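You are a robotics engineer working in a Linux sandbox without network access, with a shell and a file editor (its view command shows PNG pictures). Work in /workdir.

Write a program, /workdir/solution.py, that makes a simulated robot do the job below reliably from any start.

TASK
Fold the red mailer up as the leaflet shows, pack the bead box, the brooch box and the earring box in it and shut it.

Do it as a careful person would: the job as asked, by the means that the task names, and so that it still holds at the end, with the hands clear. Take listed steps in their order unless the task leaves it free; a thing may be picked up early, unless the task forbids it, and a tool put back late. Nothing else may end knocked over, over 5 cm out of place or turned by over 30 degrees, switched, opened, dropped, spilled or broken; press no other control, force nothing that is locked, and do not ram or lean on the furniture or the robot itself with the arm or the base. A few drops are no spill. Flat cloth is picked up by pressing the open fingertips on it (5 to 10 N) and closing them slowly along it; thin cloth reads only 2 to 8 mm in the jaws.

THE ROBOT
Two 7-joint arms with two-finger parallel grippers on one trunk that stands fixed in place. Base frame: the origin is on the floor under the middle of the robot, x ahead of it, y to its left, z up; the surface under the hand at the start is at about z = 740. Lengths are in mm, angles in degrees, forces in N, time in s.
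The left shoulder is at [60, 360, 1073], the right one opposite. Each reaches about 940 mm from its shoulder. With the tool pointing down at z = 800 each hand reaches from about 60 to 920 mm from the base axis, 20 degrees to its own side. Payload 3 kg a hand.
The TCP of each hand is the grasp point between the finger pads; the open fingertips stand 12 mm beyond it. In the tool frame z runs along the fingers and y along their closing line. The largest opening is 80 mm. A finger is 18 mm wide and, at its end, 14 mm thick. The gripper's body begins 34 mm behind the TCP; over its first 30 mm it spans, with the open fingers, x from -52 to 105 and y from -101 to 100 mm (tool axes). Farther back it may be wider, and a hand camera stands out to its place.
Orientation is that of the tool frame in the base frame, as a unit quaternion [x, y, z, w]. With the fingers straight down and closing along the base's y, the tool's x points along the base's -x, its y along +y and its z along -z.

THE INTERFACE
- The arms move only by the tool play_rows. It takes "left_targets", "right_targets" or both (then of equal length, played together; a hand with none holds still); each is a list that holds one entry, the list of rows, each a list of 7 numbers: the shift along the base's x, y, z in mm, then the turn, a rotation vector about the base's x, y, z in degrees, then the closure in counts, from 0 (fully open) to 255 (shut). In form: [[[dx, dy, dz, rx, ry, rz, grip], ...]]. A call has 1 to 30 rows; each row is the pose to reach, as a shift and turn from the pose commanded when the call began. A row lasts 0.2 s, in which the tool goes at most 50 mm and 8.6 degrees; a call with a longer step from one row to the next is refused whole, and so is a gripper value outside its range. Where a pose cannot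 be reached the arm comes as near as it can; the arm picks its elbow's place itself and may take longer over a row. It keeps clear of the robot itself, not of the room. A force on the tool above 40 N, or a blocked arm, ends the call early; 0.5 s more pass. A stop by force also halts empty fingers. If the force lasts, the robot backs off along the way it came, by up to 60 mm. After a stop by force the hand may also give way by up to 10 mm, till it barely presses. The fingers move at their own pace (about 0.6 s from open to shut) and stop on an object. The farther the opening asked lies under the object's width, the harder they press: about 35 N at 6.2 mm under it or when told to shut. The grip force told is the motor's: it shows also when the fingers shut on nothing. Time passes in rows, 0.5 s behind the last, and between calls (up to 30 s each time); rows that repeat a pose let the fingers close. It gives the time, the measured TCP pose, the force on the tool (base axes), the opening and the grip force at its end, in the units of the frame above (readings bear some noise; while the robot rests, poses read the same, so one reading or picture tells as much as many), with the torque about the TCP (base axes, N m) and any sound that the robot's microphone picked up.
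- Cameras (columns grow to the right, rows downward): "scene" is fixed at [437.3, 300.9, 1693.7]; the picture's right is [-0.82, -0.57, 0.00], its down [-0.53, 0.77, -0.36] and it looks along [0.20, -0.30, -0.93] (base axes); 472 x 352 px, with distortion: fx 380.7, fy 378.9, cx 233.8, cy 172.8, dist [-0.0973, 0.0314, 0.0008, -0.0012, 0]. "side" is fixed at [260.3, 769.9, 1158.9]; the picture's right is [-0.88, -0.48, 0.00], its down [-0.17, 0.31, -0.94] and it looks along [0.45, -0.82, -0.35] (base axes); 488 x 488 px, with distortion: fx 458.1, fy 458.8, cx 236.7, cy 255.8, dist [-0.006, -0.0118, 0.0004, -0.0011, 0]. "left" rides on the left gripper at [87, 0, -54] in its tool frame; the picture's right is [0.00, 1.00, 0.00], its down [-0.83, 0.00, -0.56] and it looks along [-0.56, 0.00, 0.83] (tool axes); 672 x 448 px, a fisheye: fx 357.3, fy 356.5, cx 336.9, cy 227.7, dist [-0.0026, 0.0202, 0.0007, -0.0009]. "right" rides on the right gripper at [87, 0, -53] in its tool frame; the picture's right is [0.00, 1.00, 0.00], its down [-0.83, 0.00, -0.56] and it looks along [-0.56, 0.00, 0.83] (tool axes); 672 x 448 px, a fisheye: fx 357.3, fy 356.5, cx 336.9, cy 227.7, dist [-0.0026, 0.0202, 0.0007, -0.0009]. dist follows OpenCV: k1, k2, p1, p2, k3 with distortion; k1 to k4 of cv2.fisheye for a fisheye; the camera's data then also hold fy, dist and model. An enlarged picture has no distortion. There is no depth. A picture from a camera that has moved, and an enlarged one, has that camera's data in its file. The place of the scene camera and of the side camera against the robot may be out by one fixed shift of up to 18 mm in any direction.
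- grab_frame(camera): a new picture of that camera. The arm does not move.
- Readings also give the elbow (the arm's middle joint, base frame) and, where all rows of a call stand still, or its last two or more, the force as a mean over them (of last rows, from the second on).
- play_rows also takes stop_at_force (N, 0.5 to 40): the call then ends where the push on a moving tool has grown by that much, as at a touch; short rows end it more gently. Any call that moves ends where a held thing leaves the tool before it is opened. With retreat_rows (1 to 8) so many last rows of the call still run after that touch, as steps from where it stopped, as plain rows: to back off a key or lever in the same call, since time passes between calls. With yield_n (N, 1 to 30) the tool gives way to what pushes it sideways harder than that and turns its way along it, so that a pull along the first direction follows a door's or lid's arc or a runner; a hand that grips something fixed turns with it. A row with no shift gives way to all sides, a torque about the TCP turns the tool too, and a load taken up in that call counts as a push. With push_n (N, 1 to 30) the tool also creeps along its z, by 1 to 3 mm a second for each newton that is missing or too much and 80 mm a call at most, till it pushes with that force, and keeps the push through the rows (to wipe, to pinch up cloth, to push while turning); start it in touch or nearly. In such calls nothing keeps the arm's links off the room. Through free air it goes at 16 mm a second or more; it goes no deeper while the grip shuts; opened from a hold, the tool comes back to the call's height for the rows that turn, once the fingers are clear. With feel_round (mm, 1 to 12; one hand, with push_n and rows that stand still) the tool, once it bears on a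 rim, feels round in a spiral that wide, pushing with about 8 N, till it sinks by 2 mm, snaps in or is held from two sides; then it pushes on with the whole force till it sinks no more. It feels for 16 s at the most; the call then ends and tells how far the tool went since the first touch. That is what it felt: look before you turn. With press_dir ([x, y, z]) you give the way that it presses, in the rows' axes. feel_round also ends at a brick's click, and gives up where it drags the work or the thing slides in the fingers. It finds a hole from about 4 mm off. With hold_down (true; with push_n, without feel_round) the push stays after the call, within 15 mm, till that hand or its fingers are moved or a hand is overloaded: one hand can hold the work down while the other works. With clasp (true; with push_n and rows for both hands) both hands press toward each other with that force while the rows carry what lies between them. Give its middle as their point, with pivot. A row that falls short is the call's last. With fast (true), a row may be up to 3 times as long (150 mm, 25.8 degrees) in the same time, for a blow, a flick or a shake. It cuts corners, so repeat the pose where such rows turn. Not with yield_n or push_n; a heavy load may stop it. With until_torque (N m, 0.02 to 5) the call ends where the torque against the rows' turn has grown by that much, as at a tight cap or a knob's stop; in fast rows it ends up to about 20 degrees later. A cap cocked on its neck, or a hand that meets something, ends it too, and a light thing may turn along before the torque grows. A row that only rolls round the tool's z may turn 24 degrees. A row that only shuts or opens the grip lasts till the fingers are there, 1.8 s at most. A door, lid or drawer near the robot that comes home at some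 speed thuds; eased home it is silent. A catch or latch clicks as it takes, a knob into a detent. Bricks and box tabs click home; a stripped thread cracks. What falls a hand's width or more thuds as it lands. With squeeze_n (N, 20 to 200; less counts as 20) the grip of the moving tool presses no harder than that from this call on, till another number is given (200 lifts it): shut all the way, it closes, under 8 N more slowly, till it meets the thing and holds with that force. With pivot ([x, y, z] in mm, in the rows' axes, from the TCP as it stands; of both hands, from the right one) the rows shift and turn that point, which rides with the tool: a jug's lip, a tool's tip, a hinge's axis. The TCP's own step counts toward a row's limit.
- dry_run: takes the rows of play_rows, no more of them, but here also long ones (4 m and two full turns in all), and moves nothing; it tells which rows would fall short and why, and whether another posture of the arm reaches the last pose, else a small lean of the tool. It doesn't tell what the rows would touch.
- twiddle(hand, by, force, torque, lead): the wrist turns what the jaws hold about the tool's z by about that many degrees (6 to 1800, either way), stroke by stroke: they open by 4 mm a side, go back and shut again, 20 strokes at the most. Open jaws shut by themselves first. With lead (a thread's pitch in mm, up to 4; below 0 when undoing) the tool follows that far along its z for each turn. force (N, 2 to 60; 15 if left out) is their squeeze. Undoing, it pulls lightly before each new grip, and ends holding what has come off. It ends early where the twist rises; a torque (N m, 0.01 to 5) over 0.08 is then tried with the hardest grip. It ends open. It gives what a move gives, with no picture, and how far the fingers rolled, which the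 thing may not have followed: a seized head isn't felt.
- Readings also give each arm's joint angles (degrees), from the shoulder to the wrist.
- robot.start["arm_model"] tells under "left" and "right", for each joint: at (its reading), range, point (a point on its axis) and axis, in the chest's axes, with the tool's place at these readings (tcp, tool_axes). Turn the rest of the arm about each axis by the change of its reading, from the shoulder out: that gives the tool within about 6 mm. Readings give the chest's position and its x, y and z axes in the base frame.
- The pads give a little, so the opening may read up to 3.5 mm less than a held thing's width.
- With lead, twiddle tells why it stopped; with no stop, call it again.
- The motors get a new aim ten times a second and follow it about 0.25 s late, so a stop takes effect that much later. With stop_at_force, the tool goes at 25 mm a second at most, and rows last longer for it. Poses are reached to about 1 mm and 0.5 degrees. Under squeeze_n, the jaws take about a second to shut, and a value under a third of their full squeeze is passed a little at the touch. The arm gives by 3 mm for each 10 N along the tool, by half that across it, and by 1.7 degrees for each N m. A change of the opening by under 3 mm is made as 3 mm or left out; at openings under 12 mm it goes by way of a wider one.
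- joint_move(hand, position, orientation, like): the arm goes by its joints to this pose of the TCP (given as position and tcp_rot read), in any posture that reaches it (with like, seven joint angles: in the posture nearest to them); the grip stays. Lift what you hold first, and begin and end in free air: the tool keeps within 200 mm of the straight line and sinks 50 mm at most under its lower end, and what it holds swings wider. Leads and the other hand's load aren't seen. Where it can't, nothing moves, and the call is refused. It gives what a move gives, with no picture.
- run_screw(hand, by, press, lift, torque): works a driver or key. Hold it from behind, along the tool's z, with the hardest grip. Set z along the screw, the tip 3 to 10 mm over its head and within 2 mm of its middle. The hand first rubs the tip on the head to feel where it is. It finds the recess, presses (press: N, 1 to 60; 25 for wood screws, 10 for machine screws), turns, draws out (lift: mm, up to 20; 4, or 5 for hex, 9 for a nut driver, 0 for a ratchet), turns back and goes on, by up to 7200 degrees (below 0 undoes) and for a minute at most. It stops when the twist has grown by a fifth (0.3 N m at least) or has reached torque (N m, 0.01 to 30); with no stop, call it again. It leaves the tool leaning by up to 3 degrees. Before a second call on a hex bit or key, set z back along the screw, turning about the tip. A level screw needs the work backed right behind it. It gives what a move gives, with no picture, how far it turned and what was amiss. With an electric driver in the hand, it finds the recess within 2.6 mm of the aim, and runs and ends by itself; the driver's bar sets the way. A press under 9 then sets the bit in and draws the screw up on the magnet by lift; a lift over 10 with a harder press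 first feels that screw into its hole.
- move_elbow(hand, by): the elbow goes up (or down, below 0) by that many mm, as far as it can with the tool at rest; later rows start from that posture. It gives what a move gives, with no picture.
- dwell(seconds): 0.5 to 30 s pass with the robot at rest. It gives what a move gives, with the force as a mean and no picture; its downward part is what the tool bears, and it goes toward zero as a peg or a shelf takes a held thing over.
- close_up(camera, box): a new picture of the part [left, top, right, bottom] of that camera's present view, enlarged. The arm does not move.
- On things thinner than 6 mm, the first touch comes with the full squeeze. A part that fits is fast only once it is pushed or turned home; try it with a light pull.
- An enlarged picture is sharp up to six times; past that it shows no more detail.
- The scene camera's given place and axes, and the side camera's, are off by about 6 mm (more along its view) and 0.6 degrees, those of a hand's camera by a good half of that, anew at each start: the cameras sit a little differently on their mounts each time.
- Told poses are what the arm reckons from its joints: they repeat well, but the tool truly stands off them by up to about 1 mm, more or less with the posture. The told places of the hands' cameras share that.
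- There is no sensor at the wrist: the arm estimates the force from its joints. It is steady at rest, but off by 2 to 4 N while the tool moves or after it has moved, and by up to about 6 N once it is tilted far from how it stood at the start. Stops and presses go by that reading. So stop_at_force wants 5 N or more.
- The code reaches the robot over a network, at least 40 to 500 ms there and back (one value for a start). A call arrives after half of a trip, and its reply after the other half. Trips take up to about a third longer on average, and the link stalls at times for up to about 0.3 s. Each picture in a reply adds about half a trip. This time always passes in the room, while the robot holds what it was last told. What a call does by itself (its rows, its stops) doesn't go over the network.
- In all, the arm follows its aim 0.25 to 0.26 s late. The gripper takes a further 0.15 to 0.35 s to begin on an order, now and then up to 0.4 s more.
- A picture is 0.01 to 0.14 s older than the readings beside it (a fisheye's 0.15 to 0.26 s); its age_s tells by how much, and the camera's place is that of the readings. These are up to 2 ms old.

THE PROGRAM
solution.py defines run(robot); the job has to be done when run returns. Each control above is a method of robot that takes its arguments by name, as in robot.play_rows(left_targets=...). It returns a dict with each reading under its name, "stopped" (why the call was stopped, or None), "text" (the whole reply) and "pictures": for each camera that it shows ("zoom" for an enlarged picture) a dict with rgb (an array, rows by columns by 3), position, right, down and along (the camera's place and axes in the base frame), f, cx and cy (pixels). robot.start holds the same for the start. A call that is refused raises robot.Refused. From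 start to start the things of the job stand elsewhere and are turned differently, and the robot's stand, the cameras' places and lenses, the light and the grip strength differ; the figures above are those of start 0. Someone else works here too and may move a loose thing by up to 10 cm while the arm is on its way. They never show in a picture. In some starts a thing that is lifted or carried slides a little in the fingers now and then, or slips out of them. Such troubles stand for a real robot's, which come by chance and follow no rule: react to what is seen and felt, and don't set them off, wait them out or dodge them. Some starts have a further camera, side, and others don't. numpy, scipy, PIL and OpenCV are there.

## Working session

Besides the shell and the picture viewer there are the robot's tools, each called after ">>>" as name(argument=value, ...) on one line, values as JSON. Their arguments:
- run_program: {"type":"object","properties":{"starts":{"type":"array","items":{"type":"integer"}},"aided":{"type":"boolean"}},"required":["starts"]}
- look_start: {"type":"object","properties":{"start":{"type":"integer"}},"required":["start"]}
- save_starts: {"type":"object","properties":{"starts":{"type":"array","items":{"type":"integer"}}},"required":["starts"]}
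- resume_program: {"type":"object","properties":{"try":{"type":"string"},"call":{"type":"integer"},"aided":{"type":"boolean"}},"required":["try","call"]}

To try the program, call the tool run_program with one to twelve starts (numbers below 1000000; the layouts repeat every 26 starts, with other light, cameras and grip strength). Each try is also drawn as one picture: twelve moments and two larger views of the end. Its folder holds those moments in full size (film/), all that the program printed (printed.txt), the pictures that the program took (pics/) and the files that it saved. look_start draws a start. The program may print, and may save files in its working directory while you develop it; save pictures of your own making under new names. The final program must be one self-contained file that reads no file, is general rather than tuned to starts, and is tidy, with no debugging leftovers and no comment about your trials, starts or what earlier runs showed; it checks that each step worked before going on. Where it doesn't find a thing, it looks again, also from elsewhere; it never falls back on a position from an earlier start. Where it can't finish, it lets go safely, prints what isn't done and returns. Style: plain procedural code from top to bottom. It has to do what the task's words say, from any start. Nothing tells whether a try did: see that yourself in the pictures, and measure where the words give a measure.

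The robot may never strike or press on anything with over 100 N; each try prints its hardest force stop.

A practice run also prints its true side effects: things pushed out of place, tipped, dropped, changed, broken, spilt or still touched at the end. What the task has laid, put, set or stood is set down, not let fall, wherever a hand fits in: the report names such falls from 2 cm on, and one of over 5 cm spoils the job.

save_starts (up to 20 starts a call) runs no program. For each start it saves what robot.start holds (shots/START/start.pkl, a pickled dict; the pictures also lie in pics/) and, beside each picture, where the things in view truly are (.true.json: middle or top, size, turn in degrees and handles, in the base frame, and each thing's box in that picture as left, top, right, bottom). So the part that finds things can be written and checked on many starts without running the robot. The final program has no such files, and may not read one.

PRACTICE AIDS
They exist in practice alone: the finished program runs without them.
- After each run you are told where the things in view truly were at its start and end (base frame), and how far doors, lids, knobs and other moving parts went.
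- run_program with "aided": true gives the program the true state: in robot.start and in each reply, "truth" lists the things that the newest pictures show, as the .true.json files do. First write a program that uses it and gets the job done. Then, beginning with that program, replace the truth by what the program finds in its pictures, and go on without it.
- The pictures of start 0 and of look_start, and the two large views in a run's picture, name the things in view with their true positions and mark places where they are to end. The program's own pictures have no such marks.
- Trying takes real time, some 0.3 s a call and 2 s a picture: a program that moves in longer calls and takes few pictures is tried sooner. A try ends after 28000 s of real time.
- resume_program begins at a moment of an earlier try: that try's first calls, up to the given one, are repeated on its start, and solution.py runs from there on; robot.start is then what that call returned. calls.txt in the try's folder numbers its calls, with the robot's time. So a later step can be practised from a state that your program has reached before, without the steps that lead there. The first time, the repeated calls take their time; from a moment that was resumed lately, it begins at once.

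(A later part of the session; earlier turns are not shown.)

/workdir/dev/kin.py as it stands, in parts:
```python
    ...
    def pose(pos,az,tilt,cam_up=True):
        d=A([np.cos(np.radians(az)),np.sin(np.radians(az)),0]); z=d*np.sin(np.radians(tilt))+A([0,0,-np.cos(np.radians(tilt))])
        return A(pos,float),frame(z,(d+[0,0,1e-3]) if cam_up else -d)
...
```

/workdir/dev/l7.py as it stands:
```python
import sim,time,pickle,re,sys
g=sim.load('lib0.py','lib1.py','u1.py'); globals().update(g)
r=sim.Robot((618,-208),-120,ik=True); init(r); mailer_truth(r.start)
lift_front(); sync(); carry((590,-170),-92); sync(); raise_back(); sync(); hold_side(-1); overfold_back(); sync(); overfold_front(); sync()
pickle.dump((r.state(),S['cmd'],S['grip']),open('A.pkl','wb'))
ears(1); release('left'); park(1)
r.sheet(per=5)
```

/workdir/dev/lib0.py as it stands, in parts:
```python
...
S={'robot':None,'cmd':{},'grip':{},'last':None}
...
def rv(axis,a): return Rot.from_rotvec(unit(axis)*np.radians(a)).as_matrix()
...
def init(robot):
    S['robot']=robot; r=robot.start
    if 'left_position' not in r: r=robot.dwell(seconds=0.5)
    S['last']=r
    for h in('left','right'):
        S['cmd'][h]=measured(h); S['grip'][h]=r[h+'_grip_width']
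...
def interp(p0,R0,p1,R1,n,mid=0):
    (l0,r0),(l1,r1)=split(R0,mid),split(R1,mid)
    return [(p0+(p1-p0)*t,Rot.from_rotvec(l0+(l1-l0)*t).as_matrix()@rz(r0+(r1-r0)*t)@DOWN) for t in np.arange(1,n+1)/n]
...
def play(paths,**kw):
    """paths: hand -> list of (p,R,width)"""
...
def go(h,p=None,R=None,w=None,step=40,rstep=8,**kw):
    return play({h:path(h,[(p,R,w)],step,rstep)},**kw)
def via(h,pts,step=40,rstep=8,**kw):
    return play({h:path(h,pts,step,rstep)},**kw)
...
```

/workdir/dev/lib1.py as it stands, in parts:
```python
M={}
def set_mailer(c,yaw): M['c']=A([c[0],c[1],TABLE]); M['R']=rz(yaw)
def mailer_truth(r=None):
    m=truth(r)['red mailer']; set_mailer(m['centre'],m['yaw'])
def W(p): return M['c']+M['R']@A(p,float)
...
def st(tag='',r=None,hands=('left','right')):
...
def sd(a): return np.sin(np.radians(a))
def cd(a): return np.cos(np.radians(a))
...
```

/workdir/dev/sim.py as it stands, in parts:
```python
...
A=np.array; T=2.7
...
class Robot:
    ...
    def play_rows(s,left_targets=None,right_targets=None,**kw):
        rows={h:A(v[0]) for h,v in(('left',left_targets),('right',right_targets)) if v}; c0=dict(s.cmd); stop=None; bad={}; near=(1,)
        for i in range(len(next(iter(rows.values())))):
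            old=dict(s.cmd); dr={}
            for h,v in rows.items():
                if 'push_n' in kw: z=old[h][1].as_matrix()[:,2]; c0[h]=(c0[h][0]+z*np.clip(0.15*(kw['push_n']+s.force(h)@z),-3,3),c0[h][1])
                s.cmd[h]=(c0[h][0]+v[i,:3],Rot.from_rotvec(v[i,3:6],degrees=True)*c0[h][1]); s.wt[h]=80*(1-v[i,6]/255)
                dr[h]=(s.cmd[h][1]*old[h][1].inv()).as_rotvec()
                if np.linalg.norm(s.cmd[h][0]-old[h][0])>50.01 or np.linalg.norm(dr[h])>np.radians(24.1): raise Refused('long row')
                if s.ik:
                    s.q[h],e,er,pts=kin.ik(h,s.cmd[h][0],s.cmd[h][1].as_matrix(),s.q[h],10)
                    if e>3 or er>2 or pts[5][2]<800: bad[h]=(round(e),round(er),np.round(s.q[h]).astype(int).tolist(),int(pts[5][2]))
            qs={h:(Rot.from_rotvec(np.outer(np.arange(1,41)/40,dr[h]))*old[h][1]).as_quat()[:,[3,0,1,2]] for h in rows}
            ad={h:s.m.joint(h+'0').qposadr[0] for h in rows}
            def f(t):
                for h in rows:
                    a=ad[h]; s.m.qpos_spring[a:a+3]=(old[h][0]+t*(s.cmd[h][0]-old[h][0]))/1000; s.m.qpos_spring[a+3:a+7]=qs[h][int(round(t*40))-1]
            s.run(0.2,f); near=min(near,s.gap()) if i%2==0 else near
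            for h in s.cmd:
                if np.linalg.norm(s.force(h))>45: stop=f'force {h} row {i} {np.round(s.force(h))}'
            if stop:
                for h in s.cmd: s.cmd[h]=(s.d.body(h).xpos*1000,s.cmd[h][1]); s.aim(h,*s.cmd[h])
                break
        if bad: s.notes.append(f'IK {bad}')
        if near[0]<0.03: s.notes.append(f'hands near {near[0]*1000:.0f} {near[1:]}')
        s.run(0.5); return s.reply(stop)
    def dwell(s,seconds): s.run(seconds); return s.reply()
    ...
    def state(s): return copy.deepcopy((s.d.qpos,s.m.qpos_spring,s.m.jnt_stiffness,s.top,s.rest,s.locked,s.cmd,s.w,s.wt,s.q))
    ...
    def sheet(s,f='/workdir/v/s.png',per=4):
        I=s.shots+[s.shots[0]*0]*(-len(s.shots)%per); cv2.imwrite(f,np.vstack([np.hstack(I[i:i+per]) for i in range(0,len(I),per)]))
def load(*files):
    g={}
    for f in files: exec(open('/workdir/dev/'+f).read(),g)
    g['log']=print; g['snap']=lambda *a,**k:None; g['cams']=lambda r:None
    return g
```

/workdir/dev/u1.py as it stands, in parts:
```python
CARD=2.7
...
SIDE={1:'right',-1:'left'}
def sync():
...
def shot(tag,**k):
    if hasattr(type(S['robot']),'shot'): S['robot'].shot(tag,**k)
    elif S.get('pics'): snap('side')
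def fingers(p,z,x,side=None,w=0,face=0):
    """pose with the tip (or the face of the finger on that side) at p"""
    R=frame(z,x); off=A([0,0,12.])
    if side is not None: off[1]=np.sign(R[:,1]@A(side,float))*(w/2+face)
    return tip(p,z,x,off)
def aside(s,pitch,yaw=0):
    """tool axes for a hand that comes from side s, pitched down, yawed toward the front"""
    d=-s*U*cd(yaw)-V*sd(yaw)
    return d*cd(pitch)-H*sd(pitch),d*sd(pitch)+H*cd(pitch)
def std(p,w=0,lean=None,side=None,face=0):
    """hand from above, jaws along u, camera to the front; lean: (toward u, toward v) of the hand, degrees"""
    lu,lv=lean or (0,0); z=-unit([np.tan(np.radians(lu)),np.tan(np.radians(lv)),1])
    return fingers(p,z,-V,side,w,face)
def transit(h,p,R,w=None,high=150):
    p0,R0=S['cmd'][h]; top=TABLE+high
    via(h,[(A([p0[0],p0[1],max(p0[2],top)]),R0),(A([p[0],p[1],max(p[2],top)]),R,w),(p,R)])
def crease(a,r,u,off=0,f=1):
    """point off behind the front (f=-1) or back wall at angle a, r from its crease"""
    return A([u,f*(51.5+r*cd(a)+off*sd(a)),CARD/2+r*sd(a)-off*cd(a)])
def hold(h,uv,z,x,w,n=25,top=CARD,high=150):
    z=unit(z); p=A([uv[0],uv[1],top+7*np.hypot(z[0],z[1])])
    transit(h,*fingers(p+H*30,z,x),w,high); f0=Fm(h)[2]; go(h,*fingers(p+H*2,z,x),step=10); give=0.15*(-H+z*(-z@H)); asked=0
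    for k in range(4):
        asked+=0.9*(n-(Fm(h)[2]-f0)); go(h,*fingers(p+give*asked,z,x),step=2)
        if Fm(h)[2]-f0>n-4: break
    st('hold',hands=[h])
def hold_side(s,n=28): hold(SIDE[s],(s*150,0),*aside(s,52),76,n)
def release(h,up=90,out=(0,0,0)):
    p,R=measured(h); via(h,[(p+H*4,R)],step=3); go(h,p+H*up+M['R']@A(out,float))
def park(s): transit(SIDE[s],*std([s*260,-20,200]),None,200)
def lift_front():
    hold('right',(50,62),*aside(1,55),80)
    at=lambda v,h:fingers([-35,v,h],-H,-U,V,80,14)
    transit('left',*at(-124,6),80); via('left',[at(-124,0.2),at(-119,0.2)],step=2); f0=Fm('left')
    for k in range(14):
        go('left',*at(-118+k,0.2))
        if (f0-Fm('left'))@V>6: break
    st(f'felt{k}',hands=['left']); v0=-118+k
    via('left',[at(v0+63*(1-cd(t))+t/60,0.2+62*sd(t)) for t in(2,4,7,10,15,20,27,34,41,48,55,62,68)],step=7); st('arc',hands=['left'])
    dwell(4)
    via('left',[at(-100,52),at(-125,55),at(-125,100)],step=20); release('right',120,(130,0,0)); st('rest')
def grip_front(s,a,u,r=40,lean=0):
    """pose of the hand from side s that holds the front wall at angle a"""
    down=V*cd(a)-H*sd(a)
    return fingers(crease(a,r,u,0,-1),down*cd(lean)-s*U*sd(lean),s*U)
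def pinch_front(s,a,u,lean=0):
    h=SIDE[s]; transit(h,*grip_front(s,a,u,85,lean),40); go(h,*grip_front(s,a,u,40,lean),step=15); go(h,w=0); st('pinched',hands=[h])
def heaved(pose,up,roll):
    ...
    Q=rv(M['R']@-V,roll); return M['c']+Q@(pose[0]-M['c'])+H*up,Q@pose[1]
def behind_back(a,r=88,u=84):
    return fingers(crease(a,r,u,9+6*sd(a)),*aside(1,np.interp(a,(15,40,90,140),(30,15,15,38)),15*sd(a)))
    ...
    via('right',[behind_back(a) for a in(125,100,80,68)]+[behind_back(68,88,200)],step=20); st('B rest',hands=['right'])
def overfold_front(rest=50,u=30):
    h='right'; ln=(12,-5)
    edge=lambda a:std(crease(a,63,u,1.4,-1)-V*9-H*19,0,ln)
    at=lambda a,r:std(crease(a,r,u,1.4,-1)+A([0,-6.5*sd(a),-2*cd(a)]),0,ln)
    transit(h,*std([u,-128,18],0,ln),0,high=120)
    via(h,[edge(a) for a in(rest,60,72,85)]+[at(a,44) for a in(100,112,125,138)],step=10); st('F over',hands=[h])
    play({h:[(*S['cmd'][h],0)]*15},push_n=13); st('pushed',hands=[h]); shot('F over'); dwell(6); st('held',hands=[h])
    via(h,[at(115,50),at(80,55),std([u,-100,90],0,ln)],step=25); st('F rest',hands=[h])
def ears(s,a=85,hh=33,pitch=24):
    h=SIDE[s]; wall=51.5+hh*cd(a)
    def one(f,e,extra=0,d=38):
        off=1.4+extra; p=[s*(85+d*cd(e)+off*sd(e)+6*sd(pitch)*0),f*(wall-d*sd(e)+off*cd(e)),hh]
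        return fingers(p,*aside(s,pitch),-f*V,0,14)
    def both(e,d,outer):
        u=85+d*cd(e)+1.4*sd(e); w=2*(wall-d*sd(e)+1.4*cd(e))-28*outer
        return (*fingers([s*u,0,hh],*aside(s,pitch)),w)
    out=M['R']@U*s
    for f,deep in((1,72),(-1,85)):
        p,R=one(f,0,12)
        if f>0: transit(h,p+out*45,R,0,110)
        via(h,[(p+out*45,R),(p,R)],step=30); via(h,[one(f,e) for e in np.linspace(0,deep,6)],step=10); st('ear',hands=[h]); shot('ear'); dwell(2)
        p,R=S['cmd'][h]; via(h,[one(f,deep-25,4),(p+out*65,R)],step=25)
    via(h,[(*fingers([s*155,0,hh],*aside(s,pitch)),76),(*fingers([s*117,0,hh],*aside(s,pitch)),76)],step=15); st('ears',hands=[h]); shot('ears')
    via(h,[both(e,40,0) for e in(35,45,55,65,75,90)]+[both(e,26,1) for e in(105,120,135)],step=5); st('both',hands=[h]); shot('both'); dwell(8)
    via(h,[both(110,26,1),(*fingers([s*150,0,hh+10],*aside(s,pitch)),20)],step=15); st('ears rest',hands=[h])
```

View /workdir/v/s.png

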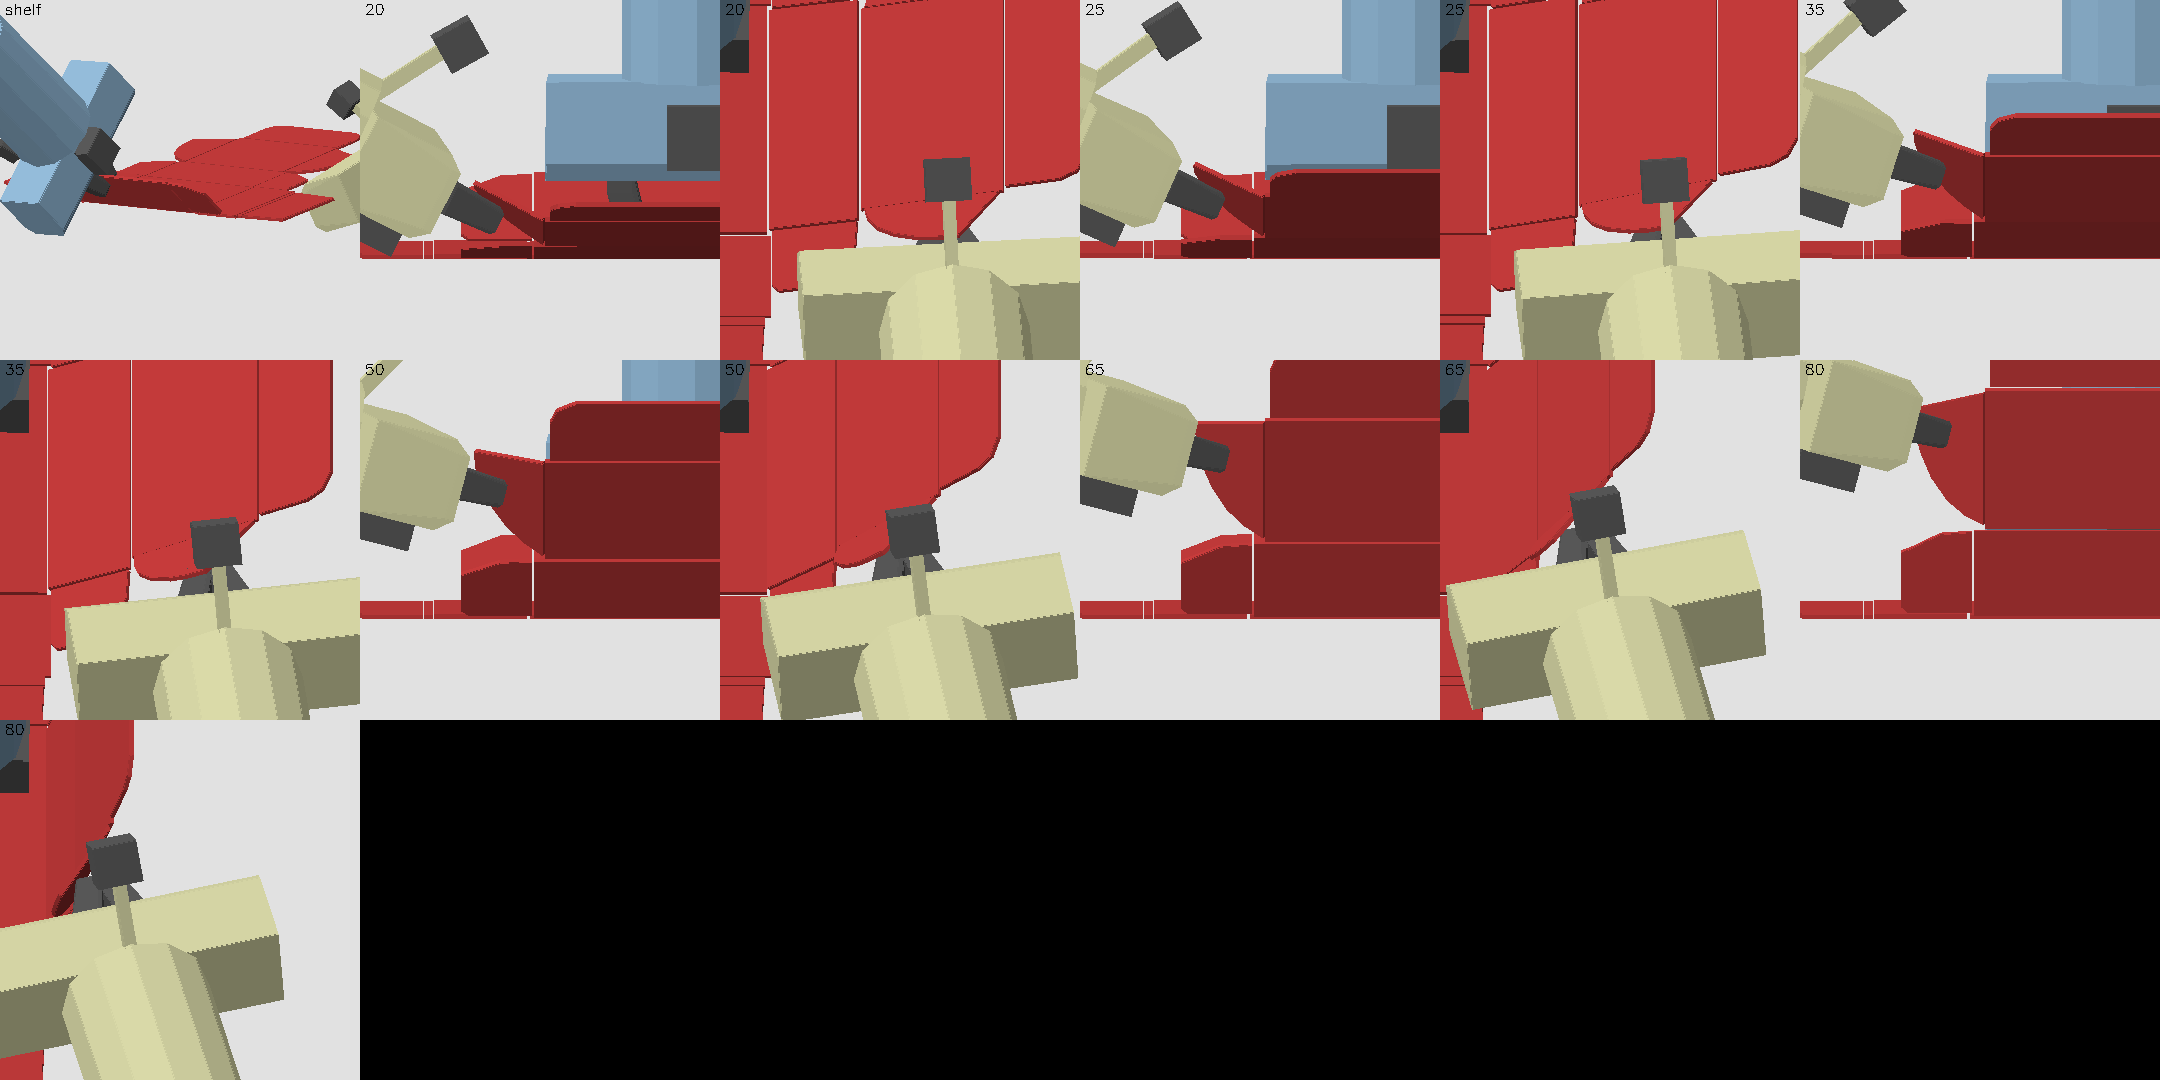

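```bash
cd /workdir/dev; python3 - <<'EOF'
s=open('u1.py').read()
i=s.index('def behind_back'); j=s.index('def overfold_front')
s=s[:i]+'''def swung(pose,b):
    """that pose after the base is swung up by b about the back wall's crease"""
    Q=rv(M['R']@-U,b); c=W([0,51.5,CARD/2]); return c+Q@(pose[0]-c),Q@pose[1]
def carry(c,yaw,a=55,u=-25):
    pinch_front(-1,a,u); via('left',[grip_front(-1,b,u) for b in(62,70)],step=10); p,R=S['cmd']['left']; go('left',p+H*12,step=15)
    set_mailer(c,yaw); p,R=grip_front(-1,70,u); via('left',[(p+H*12,R),(p,R)],step=15,rstep=4); st('carried',hands=['left'])
def raise_back(u=-25):
    hold('right',(62,152),*aside(1,52),76,20); shot('hold')
    at=lambda b:swung(grip_front(-1,np.interp(b,(0,30,82),(70,45,28)),u),b)
    via('left',[at(b) for b in(6,12,20,30,40,50,60,70,82)],step=12,rstep=5); st('swung'); shot('swung'); dwell(6)
    via('left',[at(b) for b in(70,58,46)],step=12,rstep=5); release('right',30,(150,0,0)); st('let go')
    via('left',[at(b) for b in(35,22,10,0)],step=12,rstep=5); go('left',w=40); go('left',*grip_front(-1,70,u,100)); st('B rest',hands=['left'])
def grip_wing(b,lid,s=1,u=104,r=70):
    """the hand from side s on the lid's wing; back wall at b, lid at lid to the table"""
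    up=V*cd(lid)+H*sd(lid); return fingers(crease(b,63,s*u)+up*r,-s*U,up)
def overfold_back(rest=46):
    h='right'; b=rest+6
    transit(h,*grip_wing(b,b,u=175),76); go(h,*grip_wing(b,b),step=20); go(h,w=0); st('wing',hands=[h]); shot('wing')
    via(h,[grip_wing(*q) for q in((65,65),(80,80),(95,92),(110,100),(125,110),(138,118),(146,122))],step=12,rstep=6); st('B over',hands=[h]); shot('B over')
    dwell(9); st('held',hands=[h])
    via(h,[grip_wing(*q) for q in((130,112),(110,96),(86,72))],step=15,rstep=6); go(h,w=60); go(h,*grip_wing(86,72,u=190)); st('B rest',hands=[h])
'''+s[j:]
s=s.replace("hold(SIDE[s],(s*150,0)","hold(SIDE[s],(s*170,0)")
open('u1.py','w').write(s)
EOF
sed -i 's/overfold_front(); /overfold_front(38); /' l7.py
python3 l7.py 2>&1 | cut -c1-190
```

```text
hold t8 r:50,62,7 F-2,0,24 w80  M0,0,1 y-120 
felt5 t18 l:-35,-168,0 F-1,-9,1 w79  M-0,0,1 y-120 
arc t22 l:-35,-127,59 F-1,-7,6 w79  M-0,1,1 y-120 F=68
rest t31 l:-35,-179,100 F-0,0,0 w80 r:180,62,127 F0,0,0 w80  M-1,1,1 y-120 F=35
pinched t35 l:-25,-74,35 F0,3,4 w5  M0,14,1 y-121 F=44
carried t39 l:-25,-67,45 F1,-8,19 w4  M1,8,1 y-92 F=62
hold t44 r:62,152,7 F-2,0,20 w76  M-0,0,1 y-92 F=62
  ! 48.1 IK {'left': (129, 14, [37, 84, 12, 18, -1, 109, -53], 1025)}
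swung t48 l:-25,50,143 F-1,-4,8 w5 r:62,152,7 F-1,1,20 w76  M-0,39,52 y-93 F=44 B=75
  ! 56.4 IK {'left': (4, 0, [36, 70, 10, 31, -1, 90, -52], 1107)}
let go t59 l:-25,-23,116 F0,-1,2 w3 r:212,152,37 F0,0,0 w76  M-0,20,35 y-92 F=46 B=40
B rest t63 l:-25,-86,95 F0,-0,0 w40  M-0,28,1 y-92 F=36 B=38
hold t73 l:-170,-0,7 F1,0,26 w76  M-0,0,1 y-92 F=36 B=38
wing t78 r:104,134,106 F0,1,-0 w3  M-0,0,1 y-92 F=36 B=52
  ! 82.7 hit {'left lid wing/left cam': 6.8}
B over t83 r:105,-39,98 F2,-9,17 w5  M-0,-1,2 y-93 F=36 B=135 lid=-5
held t92 r:104,-38,97 F0,-1,8 w5  M-0,-0,2 y-92 F=36 B=135 lid=-5
  ! 94.0 hit {'left lid wing/left cam': 2.2}
B rest t96 r:190,78,131 F0,0,-0 w60  M-0,-1,1 y-93 F=36 B=76 Lw=7
F over t105 r:30,-25,34 F1,-5,3 w-0  M-0,3,1 y-92 F=135 B=76 Lw=7
pushed t108 r:29,-24,29 F2,-0,11 w0  M-0,3,1 y-92 F=141 B=76 Lw=7
held t114 r:29,-24,28 F0,-4,7 w-0  M-0,4,1 y-91 F=142 B=76 Lw=7
F rest t116 r:29,-100,87 F0,-0,0 w0  M-0,4,1 y-91 F=81 B=76 Lw=7
  ! 123.5 hit {'right lid wing/right cam': 24.1, 'right inner wall/right blk': 1.3}
ear t124 r:104,33,34 F22,3,13 w-0  M-1,-1,4 y-92 F=81 B=95 Lw=7 Rbe=58 Ro=-4 Rw=10
ear t131 r:90,-31,30 F2,-1,0 w-0  M-1,-0,2 y-91 F=92 B=76 Lw=7 Rfe=86 Rbe=29
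ears t136 r:117,0,30 F1,0,-0 w76  M-1,-0,1 y-91 F=81 B=78 Lw=7 Rfe=44 Rbe=36
both t140 r:69,0,31 F8,0,1 w42  M-2,-0,2 y-91 F=82 B=82 Lw=7 Rfe=130 Rbe=133
ears rest t150 r:149,0,40 F0,-0,0 w20  M-2,-1,1 y-91 F=81 B=76 Lw=7 Rfe=74 Rbe=75
```

View /workdir/v/s.png

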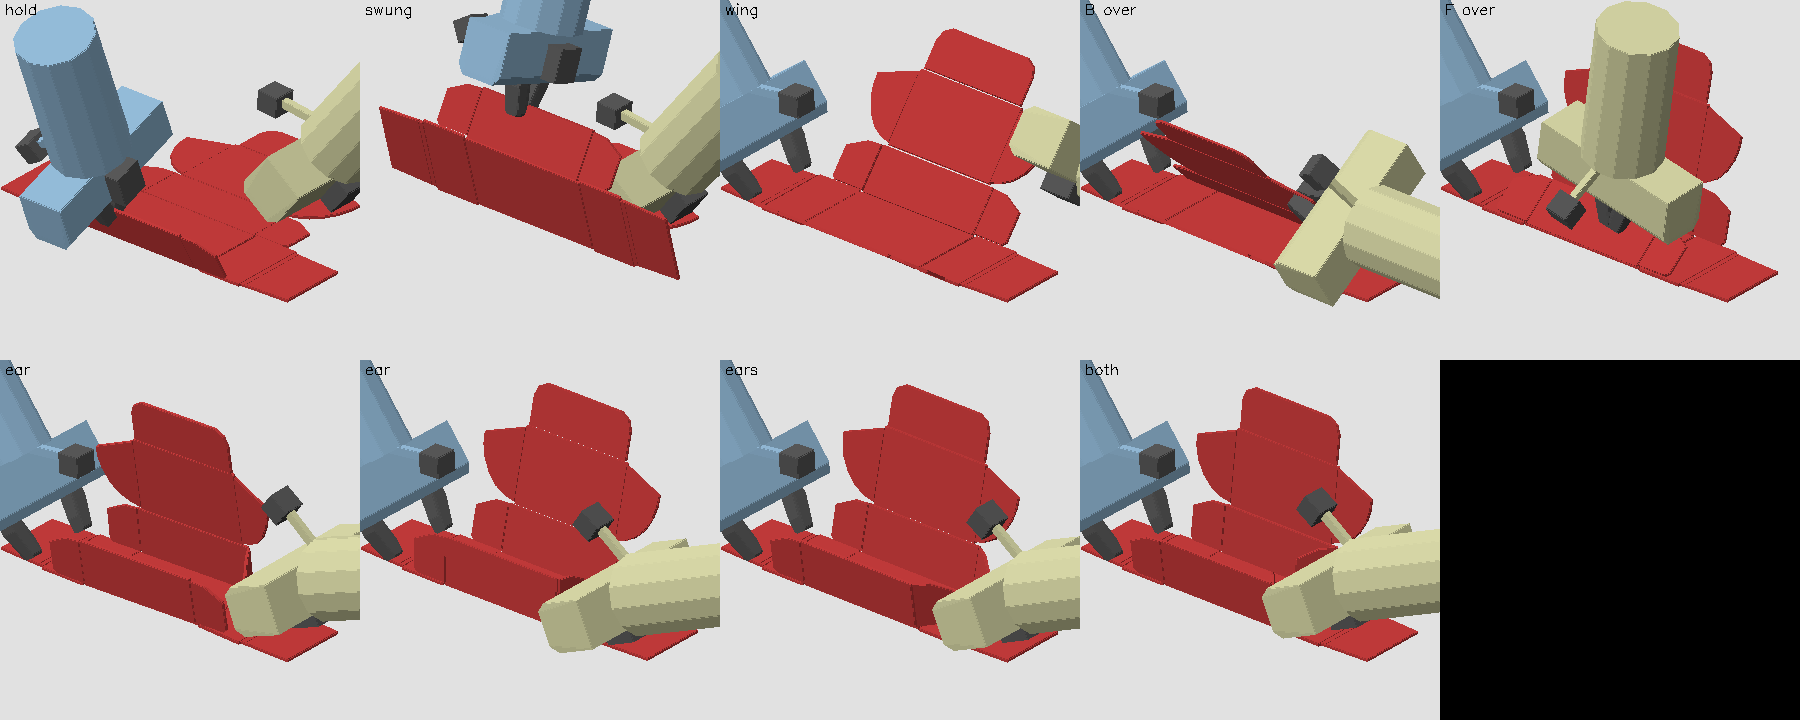

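```bash
cd /workdir/dev; python3 - <<'EOF'
s=open('u1.py').read()
s=s.replace("release('right',120,(130,0,0)); st('rest')","st('rest')")
s=s.replace("transit(h,*grip_front(s,a,u,85,lean),40)","transit(h,*grip_front(s,a,u,85,lean),56,high)").replace("def pinch_front(s,a,u,lean=0):","def pinch_front(s,a,u,lean=0,high=150):")
i=s.index('def carry'); j=s.index('def overfold_front')
s=s[:i]+'''def carry(c,yaw,a=58,u=-35):
    pinch_front(-1,a,u,18,110); release('right',120,(130,0,0)); p,R=S['cmd']['left']; go('left',p+H*12,step=15)
    set_mailer(c,yaw); p,R=grip_front(-1,a,u,40,18); via('left',[(p+H*12,R),(p,R)],step=15,rstep=4); st('carried',hands=['left'])
def raise_back(c,yaw,u=-35):
    hold('right',(62,152),*aside(1,52),76,20); shot('hold')
    at=lambda b:swung(grip_front(-1,np.interp(b,(0,30,84),(58,40,22)),u,40,18),b)
    via('left',[at(b) for b in(6,12,20,30,40,50,60,72,84)],step=12,rstep=5); st('swung'); shot('swung'); dwell(7)
    via('left',[at(b) for b in(70,58,48)],step=12,rstep=5); release('right',30,(150,0,0)); st('let go')
    set_mailer(c,yaw)
    via('left',[(p+H*3,R) for p,R in(at(b) for b in(35,22,10,0))]+[grip_front(-1,b,u,40,18) for b in(58,75,90)],step=12,rstep=5); dwell(3); st('F90',hands=['left'])
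    via('left',[grip_front(-1,b,u,40,18) for b in(75,58)],step=12,rstep=5); go('left',w=40); go('left',*grip_front(-1,58,u,100,18)); st('B rest',hands=['left'])
def overfold_back(rest=46,u=15):
    h='right'
    def edge(a): return std(crease(a,220+0.3*(a-rest),u,1.4)+V*9-H*24,0,(10,0))
    def at(a,r,lean): return std(crease(a,r,u,1.4)+A([0,6.5*sd(a-lean),-2*cd(a)]),0,(10,lean))
    p,R=edge(rest); transit(h,p+M['R']@V*22,R,0,215)
    via(h,[edge(a) for a in np.linspace(rest,72,6)]+[at(a,200,l) for a,l in((85,0),(100,0),(115,5),(128,12),(139,20))],step=14); st('B over',hands=[h]); shot('B over')
    via(h,[at(a,r,22) for a,r in((137,150),(134,100),(132,60),(134,46),(139,46))],step=12); st('slid',hands=[h])
    play({h:[(*S['cmd'][h],0)]*15},push_n=14,press_dir=[0,0,-1]); st('pushed',hands=[h]); shot('B pushed'); dwell(7); st('held',hands=[h])
    via(h,[at(a,r,l) for a,r,l in((134,60,22),(134,150,22),(130,205,12),(110,205,0),(90,205,0),(72,205,0),(72,250,0))],step=25); st('B rest',hands=[h])
'''+s[j:]
s=s.replace("hold(SIDE[s],(s*170,0)","hold(SIDE[s],(s*182,0)")
s=s.replace("push_n=13)","push_n=14,press_dir=[0,0,-1])")
s=s.replace("transit(h,*std([u,-128,18],0,ln),0,high=120)","via(h,[std([u,-40,260],0,ln)]); transit(h,*std([u,-128,18],0,ln),0,high=120)")
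i=s.index('    def one(f'); j=s.index('    def both(')
s=s[:i]+'''    def one(f,e,extra=0,d=38):
        off=1.4+extra; p=[s*(85+d*cd(e)+off*sd(e)),f*(wall-d*sd(e)+off*cd(e)),hh]
        if f<0: return (*fingers(p,*aside(s,pitch),V,0,14),0)
        w=np.interp(e,(0,75),(70,40)); return (*fingers(p,*aside(s,pitch),V,w),w)
'''+s[j:]
i=s.index('    for f,deep in((1,72)'); j=s.index("    via(h,[(*fingers([s*155")
s=s[:i]+'''    for f,deep in((1,75),(-1,85)):
        p,R,w=one(f,0,10)
        if f>0: transit(h,p+out*50,R,w,110)
        via(h,[(p+out*50,R,w),(p,R,w)],step=30); via(h,[one(f,e) for e in np.linspace(0,deep,6)],step=6); st('ear',hands=[h]); shot('ear'); dwell(2)
        p,R,w=one(f,25,4); via(h,[one(f,deep-25,2),(p,R,w),(p+out*45,R,w)],step=15); st('rest',hands=[h])
'''+s[j:]
open('u1.py','w').write(s)
s=open('sim.py').read()
s=s.replace("z=old[h][1].as_matrix()[:,2];","z=A(kw.get('press_dir',old[h][1].as_matrix()[:,2]),float);")
open('sim.py','w').write(s)
EOF
cat > l7.py <<'EOF'
import sim,time,pickle,re,sys
g=sim.load('lib0.py','lib1.py','u1.py'); globals().update(g)
r=sim.Robot((618,-208),-120,ik=True); init(r); mailer_truth(r.start)
lift_front(); carry((560,-150),-92); sync(); raise_back((585,-170),-92); sync(); hold_side(-1); overfold_back(); sync(); overfold_front(48); sync()
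pickle.dump((r.state(),S['cmd'],S['grip']),open('A.pkl','wb'))
ears(1); release('left'); park(1)
r.sheet(per=5)
EOF
python3 l7.py 2>&1 | cut -c1-190
```

```text
hold t8 r:50,62,7 F-2,0,24 w80  M0,0,1 y-120 
felt5 t18 l:-35,-168,0 F-1,-9,1 w79  M-0,0,1 y-120 
arc t22 l:-35,-127,59 F-1,-7,6 w79  M-0,1,1 y-120 F=68
rest t28 l:-35,-179,100 F-0,0,0 w80 r:50,62,7 F0,1,24 w80  M-0,1,1 y-120 F=35
pinched t32 l:-35,-73,36 F0,-0,3 w3  M-0,1,1 y-120 F=57
carried t38 l:-35,-73,36 F2,-1,3 w3  M1,0,1 y-93 F=57
hold t43 r:62,152,7 F-2,0,20 w76  M-0,0,1 y-93 F=57
swung t48 l:-35,51,143 F1,-4,3 w4 r:62,152,7 F-1,1,20 w76  M-1,45,53 y-93 F=27 B=81
let go t59 l:-35,-23,117 F0,-0,-0 w3 r:212,152,37 F0,0,0 w76  M-1,18,40 y-93 F=35 B=46
F90 t67 l:-35,-51,42 F-0,-0,2 w3  M-1,1,1 y-92 F=89 B=42
B rest t70 l:-35,-104,86 F-0,-0,0 w40  M-1,2,1 y-92 F=47 B=42
hold t80 l:-182,0,7 F1,0,26 w76  M-0,-0,1 y-92 F=47 B=42
B over t92 r:15,-93,135 F-0,1,0 w-0  M-0,-2,1 y-93 F=47 B=134 lid=6
slid t96 r:15,24,36 F-0,1,6 w-0  M-0,-2,1 y-93 F=47 B=134
pushed t99 r:15,24,27 F-0,-1,12 w-0  M-0,-2,1 y-93 F=47 B=142 Lbe=-4 Rbe=-4
held t106 r:15,25,26 F0,4,8 w-0  M-0,-2,1 y-93 F=47 B=143 Lbe=-4 Rbe=-4
B rest t111 r:15,136,235 F0,-0,0 w0  M-0,-7,1 y-94 F=47 B=82
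F over t118 r:30,-25,31 F1,-5,4 w-0  M-0,5,1 y-93 F=136 B=82
pushed t122 r:30,-25,27 F-0,-0,12 w-0  M-0,5,1 y-93 F=142 B=82
held t128 r:30,-25,26 F0,-5,8 w-0  M-0,5,1 y-93 F=142 B=82 Lfe=-4 Rfe=-4
F rest t129 r:30,-100,87 F0,-0,0 w0  M-0,6,1 y-93 F=82 B=82
ear t138 r:97,-2,30 F3,1,0 w40  M-0,-1,2 y-93 F=82 B=91 Rbe=75
rest t141 r:166,13,30 F0,-0,0 w60  M-0,-1,1 y-93 F=82 B=82 Rbe=39
  ! 146.0 hit {'right inner wall/right blk': 0.4}
ear t146 r:90,-31,30 F2,-1,0 w-0  M-0,-0,2 y-93 F=93 B=82 Rfe=87 Rbe=39
rest t150 r:166,-57,30 F0,-0,0 w-0  M-0,-0,1 y-93 F=82 B=82 Rfe=45 Rbe=39
ears t152 r:117,0,30 F-0,0,-0 w76  M-0,-0,1 y-93 F=82 B=82 Rfe=45 Rbe=39
both t156 r:69,0,30 F8,0,1 w42  M-1,-0,2 y-93 F=84 B=85 Rfe=133 Rbe=135
ears rest t165 r:150,0,40 F0,-0,0 w20  M-1,-0,1 y-93 F=82 B=82 Rfe=75 Rbe=76
```

View /workdir/v/s.png

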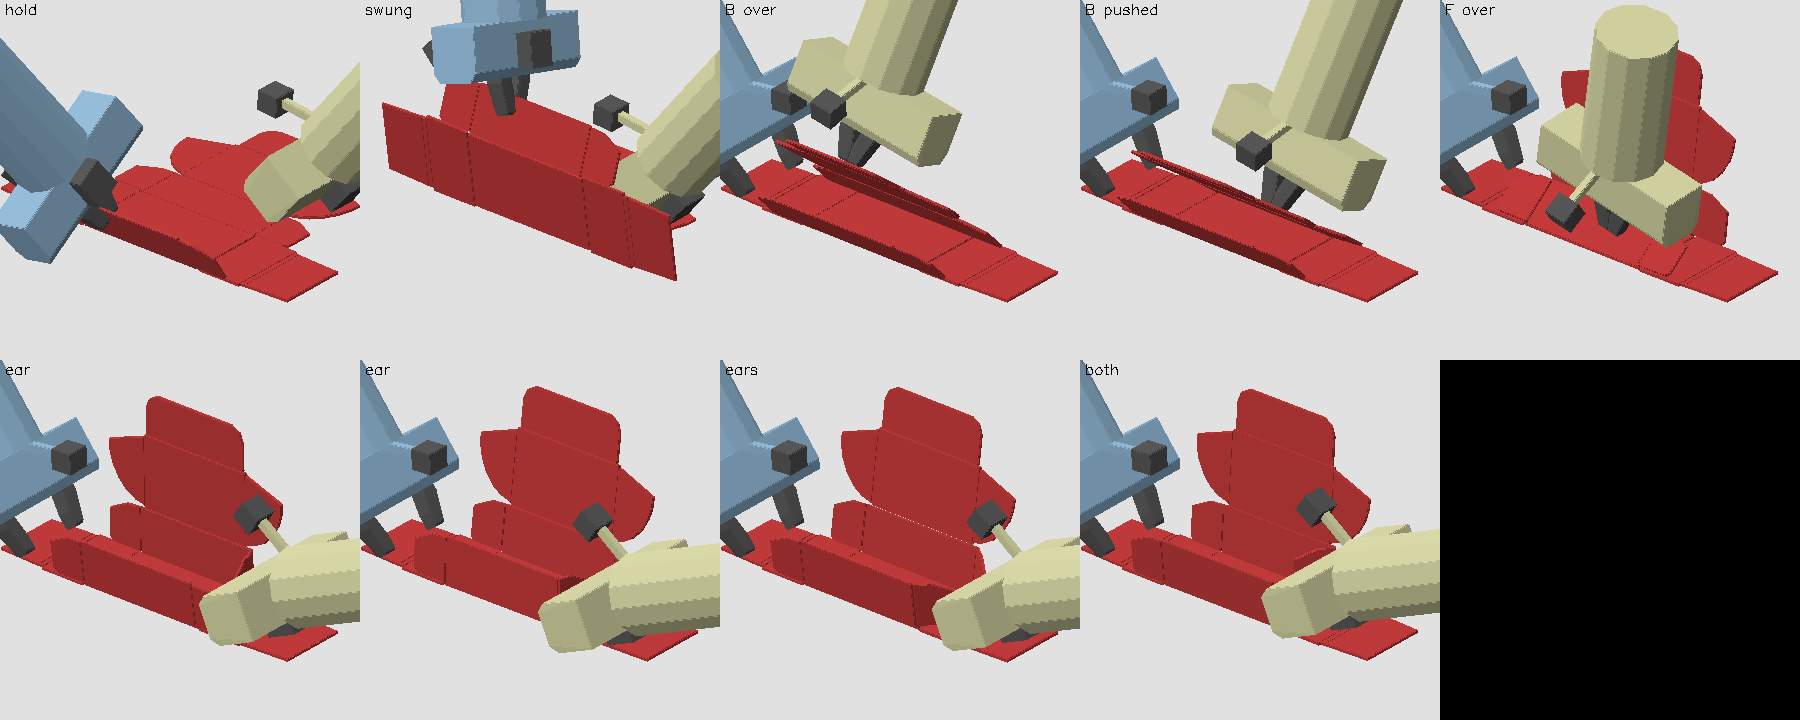

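```bash
cd /workdir/dev; python3 - <<'EOF'
import json,glob,numpy as np
for k in range(26):
    T={}
    for f in glob.glob(f'../shots/{k}/pics/*.true.json'):
        for t in json.load(open(f))['things']: T[t['name']]=t
    m=T['red mailer']; B=[T[n] for n in('bead box','brooch box','earring box') if n in T]
    P=np.array([b['centre'][:2] for b in B]); c=P.mean(0); d=np.linalg.svd(P-c)[2][0]; d*=np.sign(d[1]); n=np.array([d[1],-d[0]])
    C=[(c-d*120+n*65*s).round().astype(int).tolist() for s in(-1,1)]
    print(k,m['centre'][:2],m['yaw'],'near corners',C,'boxes',[(b['name'][:2],*map(int,b['centre'][:2]),int(b['yaw'])) for b in B])
EOF
```

```text
0 [597.0, -166.0] -78.0 near corners [[501, 194], [587, 97]] boxes [('be', 576, 173, 136), ('br', 634, 225, 131), ('ea', 693, 276, 127)]
1 [610.0, -168.0] -139.0 near corners [[776, 196], [798, 324]] boxes [('be', 592, 294, 85), ('br', 669, 280, 80), ('ea', 746, 267, 75)]
2 [618.0, -208.0] -133.0 near corners [[505, 147], [539, 22]] boxes [('be', 713, 137, -70), ('br', 638, 116, -75), ('ea', 563, 96, -79)]
3 [574.0, -182.0] -70.0 near corners [[513, 184], [602, 89]] boxes [('be', 588, 165, 138), ('br', 645, 218, 133), ('ea', 702, 272, 129)]
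4 [599.0, -128.0] -107.0 near corners [[783, 133], [785, 263]] boxes [('be', 586, 202, 94), ('br', 664, 200, 89), ('ea', 742, 199, 84)]
5 [635.0, -174.0] -131.0 near corners [[669, 41], [784, 101]] boxes [('be', 707, 108, -148), ('br', 671, 177, -152), ('ea', 634, 246, -157)]
6 [558.0, -170.0] -83.0 near corners [[478, 256], [499, 128]] boxes [('be', 684, 224, -76), ('br', 607, 211, -81), ('ea', 530, 199, -86)]
7 [633.0, -189.0] -87.0 near corners [[543, 90], [667, 131]] boxes [('be', 543, 298, 23), ('br', 567, 224, 18), ('ea', 592, 150, 14)]
8 [631.0, -169.0] -119.0 near corners [[709, 77], [752, 199]] boxes [('be', 544, 204, 75), ('br', 617, 178, 70), ('ea', 691, 152, 66)]
9 [593.0, -130.0] -87.0 near corners [[492, 146], [619, 119]] boxes [('be', 564, 173, 173), ('br', 580, 250, 168), ('ea', 596, 326, 164)]
10 [616.0, -138.0] -35.0 near corners [[492, 228], [513, 100]] boxes [('be', 698, 197, -76), ('br', 621, 184, -80), ('ea', 544, 171, -85)]
11 [614.0, -186.0] -75.0 near corners [[535, 167], [608, 60]] boxes [('be', 735, 225, -51), ('br', 671, 181, -55), ('ea', 606, 137, -60)]
12 [620.0, -257.0] -82.0 near corners [[567, -14], [696, 6]] boxes [('be', 625, 37, -167), ('br', 614, 115, -172), ('ea', 602, 192, -176)]
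13 [679.0, -242.0] -121.0 near corners [[819, -34], [923, 44]] boxes [('be', 846, 38, -138), ('br', 799, 101, -143), ('ea', 752, 163, -148)]
14 [622.0, -246.0] -104.0 near corners [[694, 28], [781, 125]] boxes [('be', 590, 209, 53), ('br', 648, 157, 48), ('ea', 706, 105, 43)]
15 [539.0, -205.0] -79.0 near corners [[598, 24], [717, -28]] boxes [('be', 674, 37, 161), ('br', 705, 108, 157), ('ea', 736, 180, 152)]
16 [541.0, -120.0] -103.0 near corners [[744, 73], [770, 200]] boxes [('be', 716, 145, -97), ('br', 640, 160, -102), ('ea', 563, 176, -106)]
17 [633.0, -197.0] -109.0 near corners [[477, 234], [498, 105]] boxes [('be', 683, 201, -76), ('br', 606, 189, -81), ('ea', 529, 176, -86)]
18 [509.0, -101.0] -127.0 near corners [[808, 16], [908, 99]] boxes [('be', 732, 210, 44), ('br', 782, 150, 39), ('ea', 831, 90, 35)]
19 [600.0, -183.0] -120.0 near corners [[776, 14], [806, 141]] boxes [('be', 750, 87, -98), ('br', 674, 105, -103), ('ea', 598, 122, -108)]
20 [578.0, -208.0] -83.0 near corners [[656, 10], [785, -10]] boxes [('be', 727, 42, 176), ('br', 739, 119, 171), ('ea', 751, 196, 167)]
21 [652.0, -262.0] -107.0 near corners [[627, -14], [724, 72]] boxes [('be', 544, 178, 46), ('br', 596, 119, 41), ('ea', 648, 60, 37)]
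22 [600.0, -195.0] -125.0 near corners [[478, 135], [528, 15]] boxes [('be', 542, 91, 118), ('br', 614, 121, 113), ('ea', 686, 151, 108)]
23 [585.0, -268.0] -100.0 near corners [[456, 189], [494, 65]] boxes [('be', 515, 139, 111), ('br', 590, 162, 107), ('ea', 664, 184, 102)]
24 [682.0, -206.0] -129.0 near corners [[841, 12], [912, 121]] boxes [('be', 711, 175, 62), ('br', 776, 132, 57), ('ea', 841, 90, 52)]
25 [627.0, -218.0] -134.0 near corners [[731, 0], [757, 127]] boxes [('be', 550, 104, 83), ('br', 627, 88, 78), ('ea', 703, 72, 74)]
```

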